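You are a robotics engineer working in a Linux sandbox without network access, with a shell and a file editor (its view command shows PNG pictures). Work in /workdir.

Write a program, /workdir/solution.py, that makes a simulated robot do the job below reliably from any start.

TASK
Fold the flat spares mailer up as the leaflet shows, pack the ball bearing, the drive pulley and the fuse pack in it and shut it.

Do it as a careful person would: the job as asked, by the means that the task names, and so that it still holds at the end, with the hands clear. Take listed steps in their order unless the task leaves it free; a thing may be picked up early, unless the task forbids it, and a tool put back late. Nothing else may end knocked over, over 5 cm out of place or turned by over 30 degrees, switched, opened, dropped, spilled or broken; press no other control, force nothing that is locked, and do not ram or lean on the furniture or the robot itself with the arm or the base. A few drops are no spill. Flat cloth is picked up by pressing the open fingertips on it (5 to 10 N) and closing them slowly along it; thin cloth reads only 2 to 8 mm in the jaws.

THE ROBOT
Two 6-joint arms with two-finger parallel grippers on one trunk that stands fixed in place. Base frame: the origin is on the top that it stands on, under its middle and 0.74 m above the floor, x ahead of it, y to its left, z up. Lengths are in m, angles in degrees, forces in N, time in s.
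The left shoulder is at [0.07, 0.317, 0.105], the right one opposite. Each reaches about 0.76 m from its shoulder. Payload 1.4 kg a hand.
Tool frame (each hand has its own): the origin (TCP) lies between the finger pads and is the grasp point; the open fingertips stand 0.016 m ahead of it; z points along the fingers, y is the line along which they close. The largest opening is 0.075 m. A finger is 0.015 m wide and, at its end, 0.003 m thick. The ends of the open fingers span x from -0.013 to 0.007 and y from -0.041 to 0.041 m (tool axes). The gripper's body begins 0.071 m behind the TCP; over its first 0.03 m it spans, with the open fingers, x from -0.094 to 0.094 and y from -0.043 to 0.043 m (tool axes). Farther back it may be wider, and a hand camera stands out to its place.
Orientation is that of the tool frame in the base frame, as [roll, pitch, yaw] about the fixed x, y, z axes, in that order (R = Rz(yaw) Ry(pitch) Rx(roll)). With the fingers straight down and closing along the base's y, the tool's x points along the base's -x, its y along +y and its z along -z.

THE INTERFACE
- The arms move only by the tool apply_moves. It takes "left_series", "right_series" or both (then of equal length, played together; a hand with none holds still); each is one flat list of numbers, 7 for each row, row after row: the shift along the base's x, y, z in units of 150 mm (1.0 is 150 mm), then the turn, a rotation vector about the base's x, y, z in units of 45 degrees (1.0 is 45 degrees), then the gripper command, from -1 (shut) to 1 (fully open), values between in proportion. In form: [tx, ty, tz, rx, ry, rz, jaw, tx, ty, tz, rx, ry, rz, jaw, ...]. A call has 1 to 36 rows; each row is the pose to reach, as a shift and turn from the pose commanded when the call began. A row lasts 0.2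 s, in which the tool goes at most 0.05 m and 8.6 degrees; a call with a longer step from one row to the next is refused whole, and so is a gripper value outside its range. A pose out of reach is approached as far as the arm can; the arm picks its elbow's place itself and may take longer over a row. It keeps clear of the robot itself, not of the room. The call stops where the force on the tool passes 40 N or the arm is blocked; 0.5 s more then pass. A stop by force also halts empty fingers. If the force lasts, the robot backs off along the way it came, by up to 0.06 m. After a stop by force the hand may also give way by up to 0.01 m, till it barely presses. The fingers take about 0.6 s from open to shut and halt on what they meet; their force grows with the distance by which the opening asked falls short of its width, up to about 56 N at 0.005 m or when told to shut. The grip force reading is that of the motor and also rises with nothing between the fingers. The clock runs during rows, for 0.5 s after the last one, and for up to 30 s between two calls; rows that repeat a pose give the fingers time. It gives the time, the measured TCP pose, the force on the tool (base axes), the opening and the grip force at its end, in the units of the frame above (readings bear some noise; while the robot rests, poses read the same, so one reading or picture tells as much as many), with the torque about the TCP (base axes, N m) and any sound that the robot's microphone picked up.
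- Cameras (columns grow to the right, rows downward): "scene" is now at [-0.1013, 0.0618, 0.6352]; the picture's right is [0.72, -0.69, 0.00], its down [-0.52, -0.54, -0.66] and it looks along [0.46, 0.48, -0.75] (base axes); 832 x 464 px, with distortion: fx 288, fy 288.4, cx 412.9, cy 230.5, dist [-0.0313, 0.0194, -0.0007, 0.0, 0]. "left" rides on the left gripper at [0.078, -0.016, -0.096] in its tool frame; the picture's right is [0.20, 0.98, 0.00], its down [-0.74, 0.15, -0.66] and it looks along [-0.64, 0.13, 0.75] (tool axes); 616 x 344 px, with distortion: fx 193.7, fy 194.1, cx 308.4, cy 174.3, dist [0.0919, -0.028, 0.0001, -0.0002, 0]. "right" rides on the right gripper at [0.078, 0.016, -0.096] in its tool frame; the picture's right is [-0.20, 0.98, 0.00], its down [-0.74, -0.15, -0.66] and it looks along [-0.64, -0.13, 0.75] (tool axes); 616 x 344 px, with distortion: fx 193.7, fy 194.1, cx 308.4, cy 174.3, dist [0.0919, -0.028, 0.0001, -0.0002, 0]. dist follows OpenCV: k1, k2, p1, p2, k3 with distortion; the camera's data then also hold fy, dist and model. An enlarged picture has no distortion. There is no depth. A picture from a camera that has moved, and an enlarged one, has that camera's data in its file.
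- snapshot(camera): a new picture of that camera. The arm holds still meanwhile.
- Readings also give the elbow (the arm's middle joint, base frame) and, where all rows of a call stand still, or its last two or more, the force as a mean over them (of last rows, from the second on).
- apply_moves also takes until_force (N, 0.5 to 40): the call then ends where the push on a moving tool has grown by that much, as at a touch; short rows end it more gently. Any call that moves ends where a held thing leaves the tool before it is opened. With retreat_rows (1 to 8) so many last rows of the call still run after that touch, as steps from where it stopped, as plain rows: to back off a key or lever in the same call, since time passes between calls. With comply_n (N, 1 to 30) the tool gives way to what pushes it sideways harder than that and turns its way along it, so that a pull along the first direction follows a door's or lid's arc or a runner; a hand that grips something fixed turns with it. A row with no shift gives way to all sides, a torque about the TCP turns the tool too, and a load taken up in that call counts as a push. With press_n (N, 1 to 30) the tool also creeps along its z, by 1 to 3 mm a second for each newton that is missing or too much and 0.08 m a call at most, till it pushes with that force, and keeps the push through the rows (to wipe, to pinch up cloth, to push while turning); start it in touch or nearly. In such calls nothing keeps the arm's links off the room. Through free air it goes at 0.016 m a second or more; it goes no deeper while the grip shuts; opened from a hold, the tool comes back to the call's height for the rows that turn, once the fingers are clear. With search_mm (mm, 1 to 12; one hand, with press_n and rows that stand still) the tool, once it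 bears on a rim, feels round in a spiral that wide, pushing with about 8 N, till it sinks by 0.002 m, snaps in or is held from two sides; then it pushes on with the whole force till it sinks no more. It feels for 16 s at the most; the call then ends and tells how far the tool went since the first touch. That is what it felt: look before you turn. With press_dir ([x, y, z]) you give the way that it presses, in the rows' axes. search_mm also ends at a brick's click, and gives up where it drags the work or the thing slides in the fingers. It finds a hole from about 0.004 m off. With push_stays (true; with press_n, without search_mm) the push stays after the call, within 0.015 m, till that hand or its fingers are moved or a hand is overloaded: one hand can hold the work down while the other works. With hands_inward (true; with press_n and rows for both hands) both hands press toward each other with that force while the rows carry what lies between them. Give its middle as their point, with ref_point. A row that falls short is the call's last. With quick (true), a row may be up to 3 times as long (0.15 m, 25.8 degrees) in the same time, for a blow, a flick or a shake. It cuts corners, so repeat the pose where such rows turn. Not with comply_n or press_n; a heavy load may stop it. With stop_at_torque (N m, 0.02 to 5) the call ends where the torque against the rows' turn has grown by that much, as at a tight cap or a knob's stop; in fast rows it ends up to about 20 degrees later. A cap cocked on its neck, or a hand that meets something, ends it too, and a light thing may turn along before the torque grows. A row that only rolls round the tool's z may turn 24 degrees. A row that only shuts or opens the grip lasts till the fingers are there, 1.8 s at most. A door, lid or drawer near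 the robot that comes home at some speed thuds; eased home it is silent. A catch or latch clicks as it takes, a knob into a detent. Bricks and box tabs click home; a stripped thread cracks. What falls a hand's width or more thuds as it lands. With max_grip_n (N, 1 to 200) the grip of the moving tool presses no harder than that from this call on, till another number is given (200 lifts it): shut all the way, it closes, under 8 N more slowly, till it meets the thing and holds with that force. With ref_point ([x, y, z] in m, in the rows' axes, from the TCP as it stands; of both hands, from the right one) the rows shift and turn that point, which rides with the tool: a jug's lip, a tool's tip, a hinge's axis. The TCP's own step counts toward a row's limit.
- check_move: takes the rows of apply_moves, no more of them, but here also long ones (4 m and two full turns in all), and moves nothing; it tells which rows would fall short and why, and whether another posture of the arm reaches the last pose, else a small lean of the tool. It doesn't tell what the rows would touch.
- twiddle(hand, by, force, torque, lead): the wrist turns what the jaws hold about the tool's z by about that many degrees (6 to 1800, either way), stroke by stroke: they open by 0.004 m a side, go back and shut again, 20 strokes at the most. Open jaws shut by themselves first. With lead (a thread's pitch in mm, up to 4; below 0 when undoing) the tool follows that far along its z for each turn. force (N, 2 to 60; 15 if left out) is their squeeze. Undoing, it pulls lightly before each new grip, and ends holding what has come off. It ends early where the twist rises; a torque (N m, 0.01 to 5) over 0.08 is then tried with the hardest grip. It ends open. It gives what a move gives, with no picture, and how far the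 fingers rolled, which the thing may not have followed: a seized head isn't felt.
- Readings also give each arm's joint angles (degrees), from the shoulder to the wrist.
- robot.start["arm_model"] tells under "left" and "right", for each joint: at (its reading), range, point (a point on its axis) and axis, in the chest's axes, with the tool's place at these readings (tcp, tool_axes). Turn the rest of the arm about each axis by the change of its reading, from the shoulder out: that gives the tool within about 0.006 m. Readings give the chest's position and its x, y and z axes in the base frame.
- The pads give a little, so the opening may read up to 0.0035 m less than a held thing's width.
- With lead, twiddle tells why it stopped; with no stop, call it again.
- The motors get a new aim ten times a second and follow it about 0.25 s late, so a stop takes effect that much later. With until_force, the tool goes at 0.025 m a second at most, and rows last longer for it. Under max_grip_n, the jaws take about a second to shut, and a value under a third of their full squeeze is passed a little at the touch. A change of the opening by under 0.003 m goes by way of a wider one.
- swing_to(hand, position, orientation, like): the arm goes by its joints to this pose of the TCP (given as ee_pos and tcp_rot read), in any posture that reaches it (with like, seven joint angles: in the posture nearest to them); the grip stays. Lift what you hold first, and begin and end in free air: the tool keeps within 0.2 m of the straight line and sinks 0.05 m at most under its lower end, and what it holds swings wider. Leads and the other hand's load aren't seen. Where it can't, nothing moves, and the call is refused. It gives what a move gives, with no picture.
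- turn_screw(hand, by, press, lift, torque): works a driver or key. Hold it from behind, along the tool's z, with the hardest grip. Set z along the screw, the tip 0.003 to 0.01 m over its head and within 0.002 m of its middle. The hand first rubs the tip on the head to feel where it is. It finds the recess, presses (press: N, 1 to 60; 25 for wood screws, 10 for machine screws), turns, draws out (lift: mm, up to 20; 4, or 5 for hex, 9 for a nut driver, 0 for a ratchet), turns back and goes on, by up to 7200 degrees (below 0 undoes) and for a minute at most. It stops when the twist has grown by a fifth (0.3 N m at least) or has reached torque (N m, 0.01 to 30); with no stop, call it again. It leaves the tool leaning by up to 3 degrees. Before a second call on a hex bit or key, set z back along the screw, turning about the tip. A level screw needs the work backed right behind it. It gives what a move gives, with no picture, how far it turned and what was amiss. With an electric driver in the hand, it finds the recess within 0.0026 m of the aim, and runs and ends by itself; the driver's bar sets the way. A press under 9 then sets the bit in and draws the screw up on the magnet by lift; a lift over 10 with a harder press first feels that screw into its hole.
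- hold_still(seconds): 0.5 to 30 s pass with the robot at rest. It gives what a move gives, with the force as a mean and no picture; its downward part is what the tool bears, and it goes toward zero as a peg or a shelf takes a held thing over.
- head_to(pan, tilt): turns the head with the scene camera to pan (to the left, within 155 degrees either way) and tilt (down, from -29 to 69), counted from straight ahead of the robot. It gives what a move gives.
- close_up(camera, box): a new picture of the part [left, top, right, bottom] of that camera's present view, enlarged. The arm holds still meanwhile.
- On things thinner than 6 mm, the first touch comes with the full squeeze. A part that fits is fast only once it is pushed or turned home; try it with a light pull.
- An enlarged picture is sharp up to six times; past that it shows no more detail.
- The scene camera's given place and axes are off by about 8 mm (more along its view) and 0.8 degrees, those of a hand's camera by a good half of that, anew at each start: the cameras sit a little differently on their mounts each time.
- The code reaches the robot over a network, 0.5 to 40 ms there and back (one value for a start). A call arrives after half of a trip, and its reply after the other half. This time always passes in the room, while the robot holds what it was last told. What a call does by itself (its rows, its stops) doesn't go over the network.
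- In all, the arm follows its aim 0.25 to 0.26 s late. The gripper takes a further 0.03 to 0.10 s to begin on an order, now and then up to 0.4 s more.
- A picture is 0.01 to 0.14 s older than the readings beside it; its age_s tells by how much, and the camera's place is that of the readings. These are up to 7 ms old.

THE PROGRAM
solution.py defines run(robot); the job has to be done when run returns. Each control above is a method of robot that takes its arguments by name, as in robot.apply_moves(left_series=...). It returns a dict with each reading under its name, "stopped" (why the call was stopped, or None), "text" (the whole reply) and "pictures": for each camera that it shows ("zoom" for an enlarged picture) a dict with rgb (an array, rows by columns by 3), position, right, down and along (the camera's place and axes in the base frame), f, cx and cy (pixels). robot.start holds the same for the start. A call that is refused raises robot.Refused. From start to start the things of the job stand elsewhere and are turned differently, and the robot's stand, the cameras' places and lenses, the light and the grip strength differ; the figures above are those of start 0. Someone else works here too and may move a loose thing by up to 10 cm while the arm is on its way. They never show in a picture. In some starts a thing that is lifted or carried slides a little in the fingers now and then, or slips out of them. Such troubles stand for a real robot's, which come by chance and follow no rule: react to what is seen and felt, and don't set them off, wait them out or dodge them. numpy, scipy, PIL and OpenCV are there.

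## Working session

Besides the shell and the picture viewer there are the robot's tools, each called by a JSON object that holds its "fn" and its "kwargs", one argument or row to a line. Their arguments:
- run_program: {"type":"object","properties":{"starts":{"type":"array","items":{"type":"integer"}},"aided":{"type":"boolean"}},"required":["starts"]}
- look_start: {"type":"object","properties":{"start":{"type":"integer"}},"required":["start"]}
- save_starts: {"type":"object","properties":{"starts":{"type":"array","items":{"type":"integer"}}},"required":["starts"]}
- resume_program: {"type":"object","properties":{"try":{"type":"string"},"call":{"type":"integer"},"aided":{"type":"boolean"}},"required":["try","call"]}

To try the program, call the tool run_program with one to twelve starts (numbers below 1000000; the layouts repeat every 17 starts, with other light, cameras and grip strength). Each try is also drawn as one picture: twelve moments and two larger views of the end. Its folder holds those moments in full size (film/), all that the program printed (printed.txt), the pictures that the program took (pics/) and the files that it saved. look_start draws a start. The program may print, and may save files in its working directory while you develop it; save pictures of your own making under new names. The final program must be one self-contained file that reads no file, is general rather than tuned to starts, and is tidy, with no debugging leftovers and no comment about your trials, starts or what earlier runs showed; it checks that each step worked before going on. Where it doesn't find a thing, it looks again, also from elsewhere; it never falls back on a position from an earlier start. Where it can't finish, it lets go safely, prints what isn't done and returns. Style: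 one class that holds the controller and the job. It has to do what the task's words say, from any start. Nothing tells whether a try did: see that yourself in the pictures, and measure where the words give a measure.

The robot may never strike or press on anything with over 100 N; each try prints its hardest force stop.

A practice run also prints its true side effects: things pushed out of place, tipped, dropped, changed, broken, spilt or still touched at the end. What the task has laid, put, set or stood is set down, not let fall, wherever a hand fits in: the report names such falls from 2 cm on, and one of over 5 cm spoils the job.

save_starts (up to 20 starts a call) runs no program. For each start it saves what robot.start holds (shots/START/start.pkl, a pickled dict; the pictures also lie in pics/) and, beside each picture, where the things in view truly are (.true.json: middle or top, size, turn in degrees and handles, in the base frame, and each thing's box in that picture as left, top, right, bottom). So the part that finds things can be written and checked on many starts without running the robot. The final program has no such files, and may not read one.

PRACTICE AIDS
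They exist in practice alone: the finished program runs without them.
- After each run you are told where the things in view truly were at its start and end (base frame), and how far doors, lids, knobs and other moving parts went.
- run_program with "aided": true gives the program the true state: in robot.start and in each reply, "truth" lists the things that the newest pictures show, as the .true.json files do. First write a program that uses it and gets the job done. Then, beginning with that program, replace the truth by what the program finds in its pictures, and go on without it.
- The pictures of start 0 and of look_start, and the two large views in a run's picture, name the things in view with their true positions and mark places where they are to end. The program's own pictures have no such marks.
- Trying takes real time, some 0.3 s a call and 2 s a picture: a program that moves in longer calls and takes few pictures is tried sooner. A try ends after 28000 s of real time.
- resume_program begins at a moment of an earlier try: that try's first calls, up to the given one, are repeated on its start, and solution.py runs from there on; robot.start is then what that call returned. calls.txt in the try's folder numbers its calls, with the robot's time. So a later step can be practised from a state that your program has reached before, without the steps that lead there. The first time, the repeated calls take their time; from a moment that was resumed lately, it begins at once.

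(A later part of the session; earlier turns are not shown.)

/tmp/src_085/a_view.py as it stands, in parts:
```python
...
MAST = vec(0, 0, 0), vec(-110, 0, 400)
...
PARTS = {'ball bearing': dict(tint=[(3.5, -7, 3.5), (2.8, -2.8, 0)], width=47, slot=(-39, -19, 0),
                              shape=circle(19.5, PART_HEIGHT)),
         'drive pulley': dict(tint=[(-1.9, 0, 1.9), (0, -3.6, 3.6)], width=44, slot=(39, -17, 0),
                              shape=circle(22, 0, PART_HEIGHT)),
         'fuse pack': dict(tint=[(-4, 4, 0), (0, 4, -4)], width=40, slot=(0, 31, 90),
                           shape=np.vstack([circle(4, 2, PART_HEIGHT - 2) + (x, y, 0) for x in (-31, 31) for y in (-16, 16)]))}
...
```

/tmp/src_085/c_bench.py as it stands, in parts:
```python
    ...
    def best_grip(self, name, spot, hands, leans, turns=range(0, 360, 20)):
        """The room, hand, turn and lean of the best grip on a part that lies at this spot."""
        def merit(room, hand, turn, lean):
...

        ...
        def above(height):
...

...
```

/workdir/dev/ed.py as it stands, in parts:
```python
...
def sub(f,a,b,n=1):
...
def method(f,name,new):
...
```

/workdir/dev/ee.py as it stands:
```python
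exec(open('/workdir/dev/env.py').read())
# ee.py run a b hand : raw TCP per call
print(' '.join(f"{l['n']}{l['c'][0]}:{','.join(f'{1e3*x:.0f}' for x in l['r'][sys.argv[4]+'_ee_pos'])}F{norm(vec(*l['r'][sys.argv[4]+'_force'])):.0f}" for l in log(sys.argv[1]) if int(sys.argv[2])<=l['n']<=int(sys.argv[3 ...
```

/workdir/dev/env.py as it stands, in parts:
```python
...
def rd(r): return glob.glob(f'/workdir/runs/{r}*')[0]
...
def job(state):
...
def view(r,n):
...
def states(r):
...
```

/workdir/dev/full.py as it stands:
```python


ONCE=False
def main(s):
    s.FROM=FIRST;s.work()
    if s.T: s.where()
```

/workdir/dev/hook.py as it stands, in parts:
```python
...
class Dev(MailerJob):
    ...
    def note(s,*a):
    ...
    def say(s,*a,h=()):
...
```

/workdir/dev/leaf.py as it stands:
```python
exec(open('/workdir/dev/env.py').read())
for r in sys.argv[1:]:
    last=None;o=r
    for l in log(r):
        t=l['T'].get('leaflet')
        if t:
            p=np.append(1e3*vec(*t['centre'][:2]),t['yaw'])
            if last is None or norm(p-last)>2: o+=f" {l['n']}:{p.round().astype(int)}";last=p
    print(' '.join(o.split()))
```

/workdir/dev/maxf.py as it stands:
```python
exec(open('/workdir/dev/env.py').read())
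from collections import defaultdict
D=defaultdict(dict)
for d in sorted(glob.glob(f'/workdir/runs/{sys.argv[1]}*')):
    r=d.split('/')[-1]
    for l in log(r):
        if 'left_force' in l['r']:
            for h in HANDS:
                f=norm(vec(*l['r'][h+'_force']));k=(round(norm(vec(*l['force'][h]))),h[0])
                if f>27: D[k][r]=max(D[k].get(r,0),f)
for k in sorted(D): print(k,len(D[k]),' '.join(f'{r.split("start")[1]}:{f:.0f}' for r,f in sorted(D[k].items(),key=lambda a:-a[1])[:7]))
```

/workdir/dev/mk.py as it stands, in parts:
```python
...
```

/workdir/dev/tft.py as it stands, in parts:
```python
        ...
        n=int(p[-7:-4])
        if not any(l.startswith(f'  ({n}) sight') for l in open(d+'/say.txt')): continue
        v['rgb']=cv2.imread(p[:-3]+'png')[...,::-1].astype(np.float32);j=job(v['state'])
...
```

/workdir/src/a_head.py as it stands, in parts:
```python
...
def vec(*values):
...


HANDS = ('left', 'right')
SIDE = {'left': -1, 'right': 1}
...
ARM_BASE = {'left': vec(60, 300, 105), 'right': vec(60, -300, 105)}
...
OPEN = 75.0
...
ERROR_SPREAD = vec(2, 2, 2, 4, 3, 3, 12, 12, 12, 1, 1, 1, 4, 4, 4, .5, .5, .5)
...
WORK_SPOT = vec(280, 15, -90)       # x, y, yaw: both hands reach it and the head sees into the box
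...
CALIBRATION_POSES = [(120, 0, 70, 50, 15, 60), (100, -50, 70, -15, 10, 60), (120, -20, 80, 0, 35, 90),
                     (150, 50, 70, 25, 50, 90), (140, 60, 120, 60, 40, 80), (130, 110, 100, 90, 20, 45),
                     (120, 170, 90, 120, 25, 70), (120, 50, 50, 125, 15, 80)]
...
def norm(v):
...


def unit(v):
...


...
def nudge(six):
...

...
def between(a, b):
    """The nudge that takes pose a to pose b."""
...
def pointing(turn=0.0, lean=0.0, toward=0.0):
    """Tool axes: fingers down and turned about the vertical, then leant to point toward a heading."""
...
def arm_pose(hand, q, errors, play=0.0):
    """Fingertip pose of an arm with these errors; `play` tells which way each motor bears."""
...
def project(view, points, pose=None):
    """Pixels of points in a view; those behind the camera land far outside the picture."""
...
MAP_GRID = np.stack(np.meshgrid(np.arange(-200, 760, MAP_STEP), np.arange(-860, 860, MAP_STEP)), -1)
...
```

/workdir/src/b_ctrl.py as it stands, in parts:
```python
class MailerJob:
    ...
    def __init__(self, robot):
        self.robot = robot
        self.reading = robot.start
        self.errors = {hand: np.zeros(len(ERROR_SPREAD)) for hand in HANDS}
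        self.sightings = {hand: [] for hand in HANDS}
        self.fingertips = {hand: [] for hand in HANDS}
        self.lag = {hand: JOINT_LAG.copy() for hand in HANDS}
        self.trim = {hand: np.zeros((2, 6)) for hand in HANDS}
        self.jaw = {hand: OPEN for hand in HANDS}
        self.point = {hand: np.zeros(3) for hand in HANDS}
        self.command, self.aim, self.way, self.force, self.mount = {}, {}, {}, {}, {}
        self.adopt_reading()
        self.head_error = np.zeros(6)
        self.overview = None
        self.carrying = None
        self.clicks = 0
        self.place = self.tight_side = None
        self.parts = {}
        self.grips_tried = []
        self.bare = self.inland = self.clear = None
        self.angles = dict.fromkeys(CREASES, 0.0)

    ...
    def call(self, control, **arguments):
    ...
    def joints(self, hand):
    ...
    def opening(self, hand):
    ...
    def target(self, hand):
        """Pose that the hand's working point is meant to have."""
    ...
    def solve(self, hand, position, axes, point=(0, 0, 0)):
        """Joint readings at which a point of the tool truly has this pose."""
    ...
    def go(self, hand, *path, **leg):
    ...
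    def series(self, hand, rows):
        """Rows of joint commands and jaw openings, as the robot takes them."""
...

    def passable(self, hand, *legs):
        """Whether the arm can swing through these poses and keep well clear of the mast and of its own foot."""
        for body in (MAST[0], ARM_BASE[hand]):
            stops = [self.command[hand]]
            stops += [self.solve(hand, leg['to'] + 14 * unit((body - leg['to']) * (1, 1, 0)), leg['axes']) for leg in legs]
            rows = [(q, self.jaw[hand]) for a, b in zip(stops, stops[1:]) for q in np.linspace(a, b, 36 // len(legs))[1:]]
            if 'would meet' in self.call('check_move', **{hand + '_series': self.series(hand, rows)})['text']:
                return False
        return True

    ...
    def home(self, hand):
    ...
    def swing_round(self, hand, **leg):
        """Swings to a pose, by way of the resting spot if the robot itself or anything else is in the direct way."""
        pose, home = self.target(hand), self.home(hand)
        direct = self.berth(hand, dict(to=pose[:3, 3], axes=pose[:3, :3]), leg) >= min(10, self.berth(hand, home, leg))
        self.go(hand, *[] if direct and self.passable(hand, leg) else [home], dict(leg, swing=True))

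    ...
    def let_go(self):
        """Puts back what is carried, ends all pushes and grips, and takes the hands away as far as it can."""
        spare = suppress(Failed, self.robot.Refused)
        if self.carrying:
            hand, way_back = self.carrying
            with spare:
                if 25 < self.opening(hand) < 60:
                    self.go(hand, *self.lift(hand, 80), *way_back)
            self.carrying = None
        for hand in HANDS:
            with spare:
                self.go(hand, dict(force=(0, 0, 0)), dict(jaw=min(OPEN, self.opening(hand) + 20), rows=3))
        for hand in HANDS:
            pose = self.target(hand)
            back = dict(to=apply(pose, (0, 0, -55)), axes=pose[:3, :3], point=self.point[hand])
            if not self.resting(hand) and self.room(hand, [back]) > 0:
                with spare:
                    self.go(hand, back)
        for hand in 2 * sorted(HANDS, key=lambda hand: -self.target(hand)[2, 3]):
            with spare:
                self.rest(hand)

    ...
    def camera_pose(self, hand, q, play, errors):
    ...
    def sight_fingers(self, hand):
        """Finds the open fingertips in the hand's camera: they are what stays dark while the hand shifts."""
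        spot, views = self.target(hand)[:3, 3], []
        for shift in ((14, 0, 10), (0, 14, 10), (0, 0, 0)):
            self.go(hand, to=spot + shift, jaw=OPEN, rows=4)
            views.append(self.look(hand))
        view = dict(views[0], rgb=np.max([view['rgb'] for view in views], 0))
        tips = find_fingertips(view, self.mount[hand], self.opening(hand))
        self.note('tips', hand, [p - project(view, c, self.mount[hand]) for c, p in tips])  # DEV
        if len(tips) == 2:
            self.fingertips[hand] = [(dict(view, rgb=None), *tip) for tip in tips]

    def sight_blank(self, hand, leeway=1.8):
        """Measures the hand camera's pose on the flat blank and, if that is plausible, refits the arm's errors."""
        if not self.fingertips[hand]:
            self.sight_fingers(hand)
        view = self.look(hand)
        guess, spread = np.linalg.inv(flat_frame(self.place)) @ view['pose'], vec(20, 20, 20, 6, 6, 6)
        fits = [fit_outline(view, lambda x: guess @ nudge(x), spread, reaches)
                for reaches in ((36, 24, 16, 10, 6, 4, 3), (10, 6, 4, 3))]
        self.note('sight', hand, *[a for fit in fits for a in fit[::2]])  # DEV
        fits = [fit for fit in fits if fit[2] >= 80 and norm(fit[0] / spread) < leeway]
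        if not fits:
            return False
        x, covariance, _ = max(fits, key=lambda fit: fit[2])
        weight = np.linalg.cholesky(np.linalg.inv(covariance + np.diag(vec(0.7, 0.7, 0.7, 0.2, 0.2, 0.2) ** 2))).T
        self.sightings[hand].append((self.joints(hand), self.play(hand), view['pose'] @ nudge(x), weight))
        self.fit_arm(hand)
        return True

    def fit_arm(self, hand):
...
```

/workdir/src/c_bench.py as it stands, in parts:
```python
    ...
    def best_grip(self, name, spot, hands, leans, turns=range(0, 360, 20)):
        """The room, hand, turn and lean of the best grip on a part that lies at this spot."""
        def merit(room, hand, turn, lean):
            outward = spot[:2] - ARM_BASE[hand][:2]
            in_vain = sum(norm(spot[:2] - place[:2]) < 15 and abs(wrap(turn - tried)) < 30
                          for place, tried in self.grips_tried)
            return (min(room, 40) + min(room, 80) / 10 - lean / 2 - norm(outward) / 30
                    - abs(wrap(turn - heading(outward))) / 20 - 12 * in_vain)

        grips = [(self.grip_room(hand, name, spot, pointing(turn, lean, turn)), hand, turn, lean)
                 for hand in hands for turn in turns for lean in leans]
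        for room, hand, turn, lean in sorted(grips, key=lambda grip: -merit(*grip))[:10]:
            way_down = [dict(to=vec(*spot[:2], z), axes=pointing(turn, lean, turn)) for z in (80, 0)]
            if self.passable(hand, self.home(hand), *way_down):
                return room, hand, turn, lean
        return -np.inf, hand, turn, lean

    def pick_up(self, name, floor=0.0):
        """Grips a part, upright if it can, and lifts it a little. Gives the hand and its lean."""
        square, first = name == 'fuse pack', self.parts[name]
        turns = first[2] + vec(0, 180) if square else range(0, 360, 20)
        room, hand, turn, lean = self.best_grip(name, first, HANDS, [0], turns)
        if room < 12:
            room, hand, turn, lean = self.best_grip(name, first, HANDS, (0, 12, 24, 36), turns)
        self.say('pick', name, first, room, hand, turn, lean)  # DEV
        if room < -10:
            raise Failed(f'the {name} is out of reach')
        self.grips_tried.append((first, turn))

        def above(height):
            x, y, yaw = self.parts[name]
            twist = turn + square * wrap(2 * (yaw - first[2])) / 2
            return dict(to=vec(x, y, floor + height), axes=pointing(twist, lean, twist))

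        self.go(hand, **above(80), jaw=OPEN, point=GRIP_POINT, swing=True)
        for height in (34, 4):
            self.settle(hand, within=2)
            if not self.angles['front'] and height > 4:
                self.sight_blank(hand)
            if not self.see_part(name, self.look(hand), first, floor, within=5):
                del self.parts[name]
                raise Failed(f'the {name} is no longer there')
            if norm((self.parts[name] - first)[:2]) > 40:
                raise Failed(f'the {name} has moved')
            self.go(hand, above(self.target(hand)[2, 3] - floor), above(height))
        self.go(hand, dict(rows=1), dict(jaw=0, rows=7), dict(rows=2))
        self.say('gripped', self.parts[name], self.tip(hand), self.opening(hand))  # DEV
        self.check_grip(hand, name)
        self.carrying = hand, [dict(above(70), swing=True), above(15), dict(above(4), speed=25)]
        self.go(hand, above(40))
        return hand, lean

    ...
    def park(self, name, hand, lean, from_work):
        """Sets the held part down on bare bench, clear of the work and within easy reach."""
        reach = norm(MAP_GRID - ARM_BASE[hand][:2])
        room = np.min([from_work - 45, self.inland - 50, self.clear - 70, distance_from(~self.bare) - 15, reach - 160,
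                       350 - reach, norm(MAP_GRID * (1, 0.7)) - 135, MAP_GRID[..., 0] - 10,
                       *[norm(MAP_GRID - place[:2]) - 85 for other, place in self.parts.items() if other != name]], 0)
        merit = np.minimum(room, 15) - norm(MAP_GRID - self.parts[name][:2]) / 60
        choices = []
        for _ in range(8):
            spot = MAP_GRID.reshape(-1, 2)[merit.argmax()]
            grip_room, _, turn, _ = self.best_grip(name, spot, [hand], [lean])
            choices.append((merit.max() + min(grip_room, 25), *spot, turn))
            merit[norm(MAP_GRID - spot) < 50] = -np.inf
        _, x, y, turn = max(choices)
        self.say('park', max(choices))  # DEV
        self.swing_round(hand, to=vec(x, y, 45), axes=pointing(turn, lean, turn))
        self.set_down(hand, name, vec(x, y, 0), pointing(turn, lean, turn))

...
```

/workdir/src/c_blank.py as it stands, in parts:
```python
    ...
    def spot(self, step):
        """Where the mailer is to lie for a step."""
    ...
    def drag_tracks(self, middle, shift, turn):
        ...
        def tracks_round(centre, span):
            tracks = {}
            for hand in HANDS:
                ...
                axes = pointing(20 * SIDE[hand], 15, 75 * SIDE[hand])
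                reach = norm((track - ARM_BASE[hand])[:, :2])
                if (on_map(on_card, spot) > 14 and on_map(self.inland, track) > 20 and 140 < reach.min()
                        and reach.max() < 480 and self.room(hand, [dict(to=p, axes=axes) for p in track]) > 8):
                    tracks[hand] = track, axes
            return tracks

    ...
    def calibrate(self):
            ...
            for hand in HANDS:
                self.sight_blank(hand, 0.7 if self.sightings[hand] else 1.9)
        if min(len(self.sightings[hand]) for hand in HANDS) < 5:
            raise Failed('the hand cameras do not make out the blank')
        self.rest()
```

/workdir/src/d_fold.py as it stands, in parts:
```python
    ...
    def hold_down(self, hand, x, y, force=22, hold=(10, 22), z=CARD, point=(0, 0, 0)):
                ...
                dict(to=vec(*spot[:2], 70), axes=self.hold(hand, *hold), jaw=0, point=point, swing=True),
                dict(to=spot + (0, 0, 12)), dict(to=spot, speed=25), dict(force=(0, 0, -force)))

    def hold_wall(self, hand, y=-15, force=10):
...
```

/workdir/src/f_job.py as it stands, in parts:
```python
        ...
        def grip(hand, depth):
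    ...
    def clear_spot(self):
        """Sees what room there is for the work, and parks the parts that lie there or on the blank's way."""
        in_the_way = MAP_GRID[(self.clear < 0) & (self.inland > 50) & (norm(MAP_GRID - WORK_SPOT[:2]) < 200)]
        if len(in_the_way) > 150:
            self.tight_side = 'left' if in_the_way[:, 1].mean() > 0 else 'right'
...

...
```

```bash
cd /workdir; python3 - <<'E'
exec(open('/workdir/dev/ed.py').read())
# drag
sub('c_blank.py',"""                reach = norm((track - ARM_BASE[hand])[:, :2])
""","""                reach = norm((track - ARM_BASE[hand])[:, :2])
                if hand == self.tight_side and np.max(track, 0)[0] > WORK_SPOT[0] - 15:
                    continue
""")
# calibration
sub('c_blank.py',"""        self.sightings = {hand: [] for hand in HANDS}
        for x, y, z, *hold in CALIBRATION_POSES:""","""        self.sightings = {hand: [] for hand in HANDS}
        for number, (x, y, z, *hold) in enumerate(CALIBRATION_POSES):""")
sub('c_blank.py',"""                self.sight_blank(hand, 0.7 if self.sightings[hand] else 1.9)
        if min(len(self.sightings[hand]) for hand in HANDS) < 5:""","""                if not number:
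                    self.sight_fingers(hand)
                self.sight_blank(hand, limit=15)
        if min([self.fit_arm(hand, limit=15) for hand in HANDS]) < 5:""")
sub('b_ctrl.py',"((14, 0, 10), (0, 14, 10), (0, 0, 0))","((14, 0, 10), (0, 14 * SIDE[hand], 10), (0, 0, 0))")
sub('b_ctrl.py',"""        if len(tips) == 2:
            self.fingertips""","""
        def misfit(error):
            mount = self.mount[hand] @ nudge(error)
            return np.append([project(view, corner, mount) - pixel for corner, pixel in tips], error / ERROR_SPREAD[12:])

        if len(tips) == 2: self.note('tipcost', least_squares(misfit, np.zeros(6)).cost)  # DEV
        if len(tips) == 2 and least_squares(misfit, np.zeros(6)).cost < 9:
            self.fingertips""")
sub('b_ctrl.py','''    def sight_blank(self, hand, leeway=1.8):''','''    def sight_blank(self, hand, limit=np.inf):''')
sub('b_ctrl.py',"norm(fit[0] / spread) < leeway]","norm(fit[0] / spread) < 1.8]")
sub('b_ctrl.py',"        self.fit_arm(hand)\n","        self.fit_arm(hand, limit)\n")
method('b_ctrl.py','fit_arm','''    def fit_arm(self, hand, limit):
        """Fits the arm's errors to the sightings that agree within `limit` standard errors. Gives their number."""
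        def misses(errors):
            return np.array([weight @ between(seen, self.camera_pose(hand, q, play, errors))
                             for q, play, seen, weight in sightings])

        def misfit(errors):
            mount = self.mount[hand] @ nudge(errors[12:])
            tips = [1.5 * (project(view, corner, mount) - pixel) for view, corner, pixel in self.fingertips[hand]]
            return np.concatenate([*misses(errors), *tips, errors / ERROR_SPREAD])

        sightings = list(self.sightings[hand])
        while True:
            self.errors[hand] = least_squares(misfit, 0 * ERROR_SPREAD, loss='soft_l1', f_scale=2,
                                              x_scale=ERROR_SPREAD, max_nfev=25).x
            if len(sightings) < 3 or norm(misses(self.errors[hand])).max() < limit:
                return len(sightings)
            del sightings[norm(misses(self.errors[hand])).argmax()]
''')
# press
sub('d_fold.py',"dict(to=spot, speed=25), dict(force=(0, 0, -force)))\n","""dict(to=spot, speed=25), dict(force=(0, 0, -min(force, 22))))
        if force > 22:
            # The reading bears the joints' friction too, and has to stay well under the robot's force stop.
            self.go(hand, force=(0, 0, -np.clip(22 + 32 - norm(vec(*self.reading[hand + '_force'])), 22, force)))
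""")
sub('b_ctrl.py',"dict(force=(0, 0, 0)), dict(jaw=min(OPEN, self.opening(hand) + 20), rows=3))","dict(force=(0, 0, 0)), dict(jaw=OPEN, rows=5))")
sub('f_job.py',"(norm(MAP_GRID - WORK_SPOT[:2]) < 200)]\n        if len(in_the_way) > 150:","(norm(MAP_GRID - WORK_SPOT[:2] - (100, 0)) < 210)]\n        if len(in_the_way) > 350:")
method('b_ctrl.py','passable','''    def passable(self, hand, legs, jaw, margin=14):
        """Whether the arm can swing through these poses and keep a margin to the mast and to its own foot."""
        for body in (MAST[0], ARM_BASE[hand]):
            stops = [self.command[hand]]
            stops += [self.solve(hand, leg['to'] + margin * unit((body - leg['to']) * (1, 1, 0)), leg['axes'])
                      for leg in legs]
            rows = [(q, jaw) for a, b in zip(stops, stops[1:]) for q in np.linspace(a, b, 36 // len(legs))[1:]]
            if 'would meet' in self.call('check_move', **{hand + '_series': self.series(hand, rows)})['text']:
                return False
        return True
''')
sub('b_ctrl.py',"self.passable(hand, leg) else","self.passable(hand, [leg], self.opening(hand)) else")
sub('c_bench.py','"""The room, hand, turn and lean of the best grip','"""The room, hand, turn, lean and opening of the best grip')
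sub('c_bench.py',"""        for room, hand, turn, lean in sorted(grips, key=lambda grip: -merit(*grip))[:10]:
            way_down = [dict(to=vec(*spot[:2], z), axes=pointing(turn, lean, turn)) for z in (80, 0)]
            if self.passable(hand, self.home(hand), *way_down):
                return room, hand, turn, lean
        return -np.inf, hand, turn, lean
""","""        grips = sorted((grip for grip in grips if grip[0] > -10), key=lambda grip: -merit(*grip))[:10]
        for spare, margin in ((35, 14), (14, 14), (14, 4), (12, -4)):
            jaw = min(OPEN, PARTS[name]['width'] + spare)
            for room, hand, turn, lean in grips:
                way_down = [dict(to=vec(*spot[:2], z), axes=pointing(turn, lean, turn)) for z in (80, 0)]
                if self.passable(hand, [self.home(hand), *way_down], jaw, margin):
                    return min(room, spare / 3 + margin), hand, turn, lean, jaw
        return -np.inf, hands[0], turns[0], leans[0], OPEN
""")
sub('c_bench.py',"room, hand, turn, lean = self.best_grip","room, hand, turn, lean, jaw = self.best_grip",2)
sub('c_bench.py',"first, room, hand, turn, lean)  # DEV","first, room, hand, turn, lean, jaw)  # DEV")
sub('c_bench.py',"self.go(hand, **above(80), jaw=OPEN,","self.go(hand, **above(80), jaw=jaw,")
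sub('c_bench.py',"self.go(hand, above(self.target(hand)[2, 3] - floor), above(height))","self.go(hand, dict(above(self.target(hand)[2, 3] - floor), jaw=jaw), above(height))")
sub('c_bench.py',"grip_room, _, turn, _ = self.best_grip(name, spot, [hand], [lean])","grip_room, _, turn, *_ = self.best_grip(name, spot, [hand], [lean])")
E
cat > /tmp/t.py <<'E'
exec(open('/workdir/dev/env.py').read())
C=[]
for d in sorted(glob.glob('/workdir/runs/08[46]*')):
    r=d.split('/')[-1];st=states(r);s=job(st[max(st)])
    for h in HANDS:
        F=s.fingertips[h];C.append(round(least_squares(lambda e:np.append([project(v,c,s.mount[h]@nudge(e))-p for v,c,p in F],e/ERROR_SPREAD[12:]),np.zeros(6)).cost,1))
        e=s.errors[h].copy();t=time.time();n=s.fit_arm(h,15);q=s.aim[h]
        d=norm(arm_pose(h,q,e)[:3,3]-arm_pose(h,q,s.errors[h])[:3,3])
        if d>.3 or n<len(s.sightings[h]): print(r,h,n,len(s.sightings[h]),round(d,1),round(time.time()-t,1))
print(*sorted(C)[-9:])
E
python3 /tmp/t.py; grep -n "ERROR_SPREAD =" src/a_head.py; sed -n '/^def find_fingertips/,/^def /p' src/a_*.py
```

```text
084_start37 right 8 9 1.6 2.0
084_start40 left 4 9 32.1 10.2
086_start46 left 1 1 0.5 0.3
3.8 4.0 4.4 4.5 4.8 4.8 5.1 6.2 91.7
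43:ERROR_SPREAD = vec(2, 2, 2, 4, 3, 3, 12, 12, 12, 1, 1, 1, 4, 4, 4, .5, .5, .5)
def find_fingertips(view, mount, opening):
    """Tool points and pixels of the two fingertips' corners in a hand camera's picture."""
    light = cv2.GaussianBlur(view['rgb'].max(-1), (0, 0), 0.7)
    found = []
    for side in (-1, 1):
        corner = vec(5, side * (opening / 2 + 1), 0)
        tip, root = project(view, [corner, corner + (-6, 6 * side, -42)], mount)
        way, length = unit(tip - root), norm(tip - root)
        across = way[::-1] * (-1, 1)
        u, v = np.meshgrid(np.linspace(-0.5, 0.5, 201) * length, np.linspace(0, 1.5, 301) * length)
        pixels = root + u[..., None] * across + v[..., None] * way
        patch = sample(light, pixels)
        dark, bright = np.percentile(patch[:60], 15), np.median(patch[200:])
        _, labels = cv2.connectedComponents((patch < (dark + bright) / 2).astype(np.uint8))
        if bright < 1.6 * dark or not labels[0].any():
            continue
        rows, columns = np.nonzero(labels == np.bincount(labels[0])[1:].argmax() + 1)
        end = rows > rows.max() - 8
        if 100 < rows.max() < 295 and np.ptp(columns[end]) < 30:
            found.append((corner, pixels[rows.max(), int(round(columns[end].mean()))]))
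    return found


def panel_edges(name):
```

```bash
cd /workdir; sed -i 's/np.zeros(6)).cost < 9:/np.zeros(6)).cost < 14:/; s/if len(sightings) < 3 or/if len(sightings) < 2 or/' src/b_ctrl.py; cat > dev/cal5.py <<'E'
# replay a calibration's pictures: cal5.py run hand
exec(open('/workdir/dev/env.py').read())
for r,hand in zip(sys.argv[1::2],sys.argv[2::2]):
    t=open(rd(r)+'/say.txt').read();t=t[t.index('dragged'):];ns=[int(n) for n in re.findall(r'\((\d+)\) sight '+hand,t)][:8]
    S=[];e=view(r,ns[0])[1].errors[hand];print(r,hand)
    for n in ns:
        v,s=view(r,n);s.sightings[hand]=S;s.errors[hand]=e;v['pose']=s.camera_pose(hand,s.joints(hand),s.play(hand),e);s.look=lambda h:v
        s.note=lambda *a:print(' '.join(str(a[2:]).replace('array','').split()),end=' ');print(s.sight_blank(hand,15),s.fit_arm(hand,15));e=s.errors[hand]
    print(e)
E
python3 dev/cal5.py 084_start40 left
```

```text
084_start40 left
(([-18.3, -15.7, -14.1, -0.8, 0.2, -0.4]), 196, ([-18.2, -15.7, -14. , -0.8, 0.2, -0.4]), 196) True 1
(([ 0.2, 3.7, -0.3, 0.5, 0.4, 0.6]), 129, ([ 0.1, 3.6, -0.4, 0.4, 0.4, 0.6]), 129) True 2
(([ 0.2, 1.1, -2.2, -0.6, -0.1, -0.2]), 128, ([ 0.3, 1.2, -2.1, -0.6, -0.1, -0.2]), 128) True 3
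(([ -63.9, -24.6, -100.4, -1.7, 7.1, 5.4]), 81, ([ 3.6, -4.9, 3.8, -0.8, -0.3, -0.6]), 70) False 3
(([-2.1, -0. , -2.3, 0.3, 0.6, 0.2]), 99, ([-4. , 0.4, -3.2, 0.2, 0.9, 0.4]), 100) True 4
(([-2.7, -1.8, -0.6, -0. , 0.2, -0.3]), 139, ([-2.7, -1.8, -0.5, -0. , 0.2, -0.3]), 139) True 5
(([ 1. , -2.4, -0.5, 0. , -0.3, -0.3]), 187, ([ 1.1, -2.3, -0.5, 0. , -0.3, -0.3]), 187) True 6
(([ 0.7, 0.9, 0.5, 0.2, -0.5, -0.3]), 172, ([ 0.8, 0.8, 0.5, 0.2, -0.5, -0.3]), 170) True 7
[  1.2  -0.4  -1.1  -0.8  -1.6   1.  -31.6   4.6  -6.9  -0.1  -0.6   0.3   1.4  -2.6   2.2  -0.3   0.2   0.6]
```

```bash
cd /workdir; cat > /tmp/b.py <<'E'
exec(open('/workdir/dev/env.py').read())
o=[]
for d in sorted(glob.glob('/workdir/runs/08[346]*')):
    t=open(d+'/say.txt').read()
    if 'dragged' not in t: continue
    t=t[t.index('dragged'):]
    for h in HANDS:
        m=[(int(b),int(a)) for a,b in re.findall(r'\((\d+)\) sight '+h+r'.* (\d+)\n',t)][:8];o.append((int(np.median([a for a,b in m])),min(m),d.split('/')[-1],h))
o.sort();print(o[:5])
ims=[]
for _,(_,n),r,h in o[:4]:
    v,s=view(r,n);ims.append(v['rgb'][...,::-1])
cv2.imwrite('/tmp/b.png',np.vstack([np.hstack(ims[:2]),np.hstack(ims[2:])]))
E
python3 /tmp/b.py; sed -n '/^def steepest_drop/,/^def /p' src/a_head.py
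```

```text
[(117, (84, 192), '084_start40', 'left'), (119, (65, 193), '084_start40', 'right'), (124, (52, 223), '086_start40', 'right'), (141, (88, 174), '084_start37', 'right'), (148, (84, 198), '086_start37', 'right')]
def steepest_drop(image, pixels, normals, reach):
    """Where the image falls most along each normal, and by how much."""
    offsets = np.arange(-reach - 2, reach + 2.01, 0.25)
    values = sample(image, pixels[:, None] + offsets[:, None] * normals[:, None])
    drops = values[:, :-8] - values[:, 8:]
    return pixels + offsets[4:-4][drops.argmax(1), None] * normals, drops.max(1)


def fit_outline(view, camera_in_box, spread, reaches):[ WARN:0@0.985] global loadsave.cpp:1063 imwrite_ Unsupported depth image for selected encoder is fallbacked to CV_8U.
```

View /tmp/b.png

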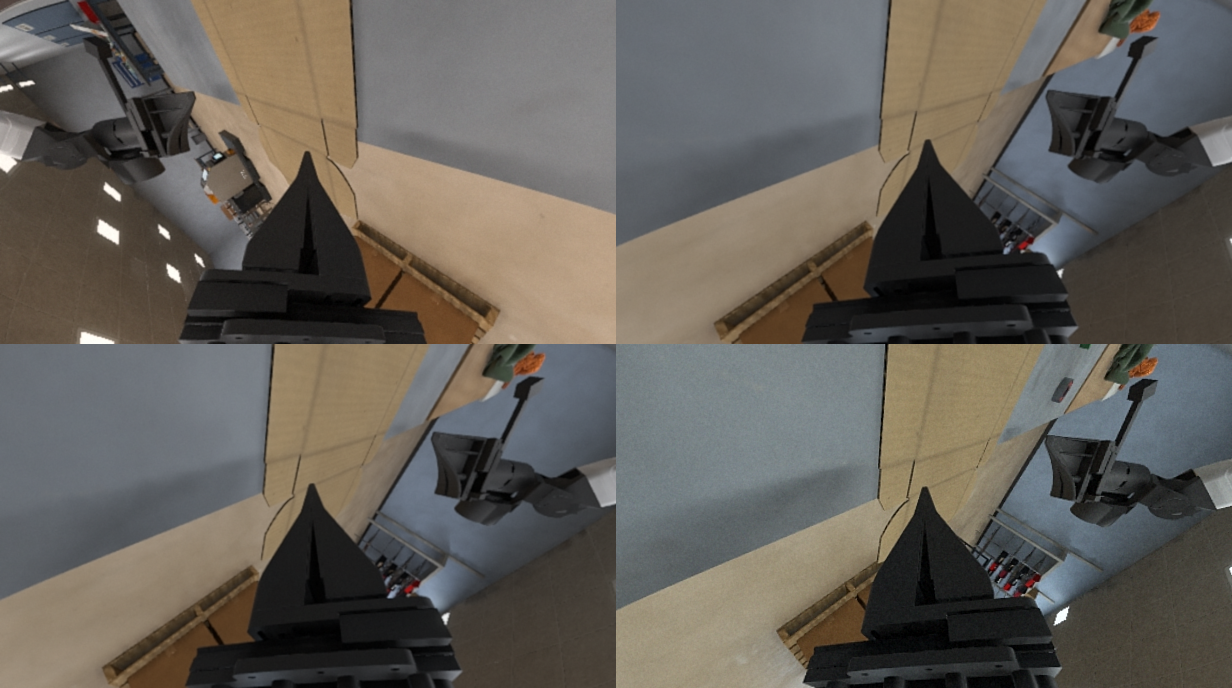

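```bash
cd /workdir; Q=1 python3 dev/mk.py dev/full.py
```

```text
(no output)
```

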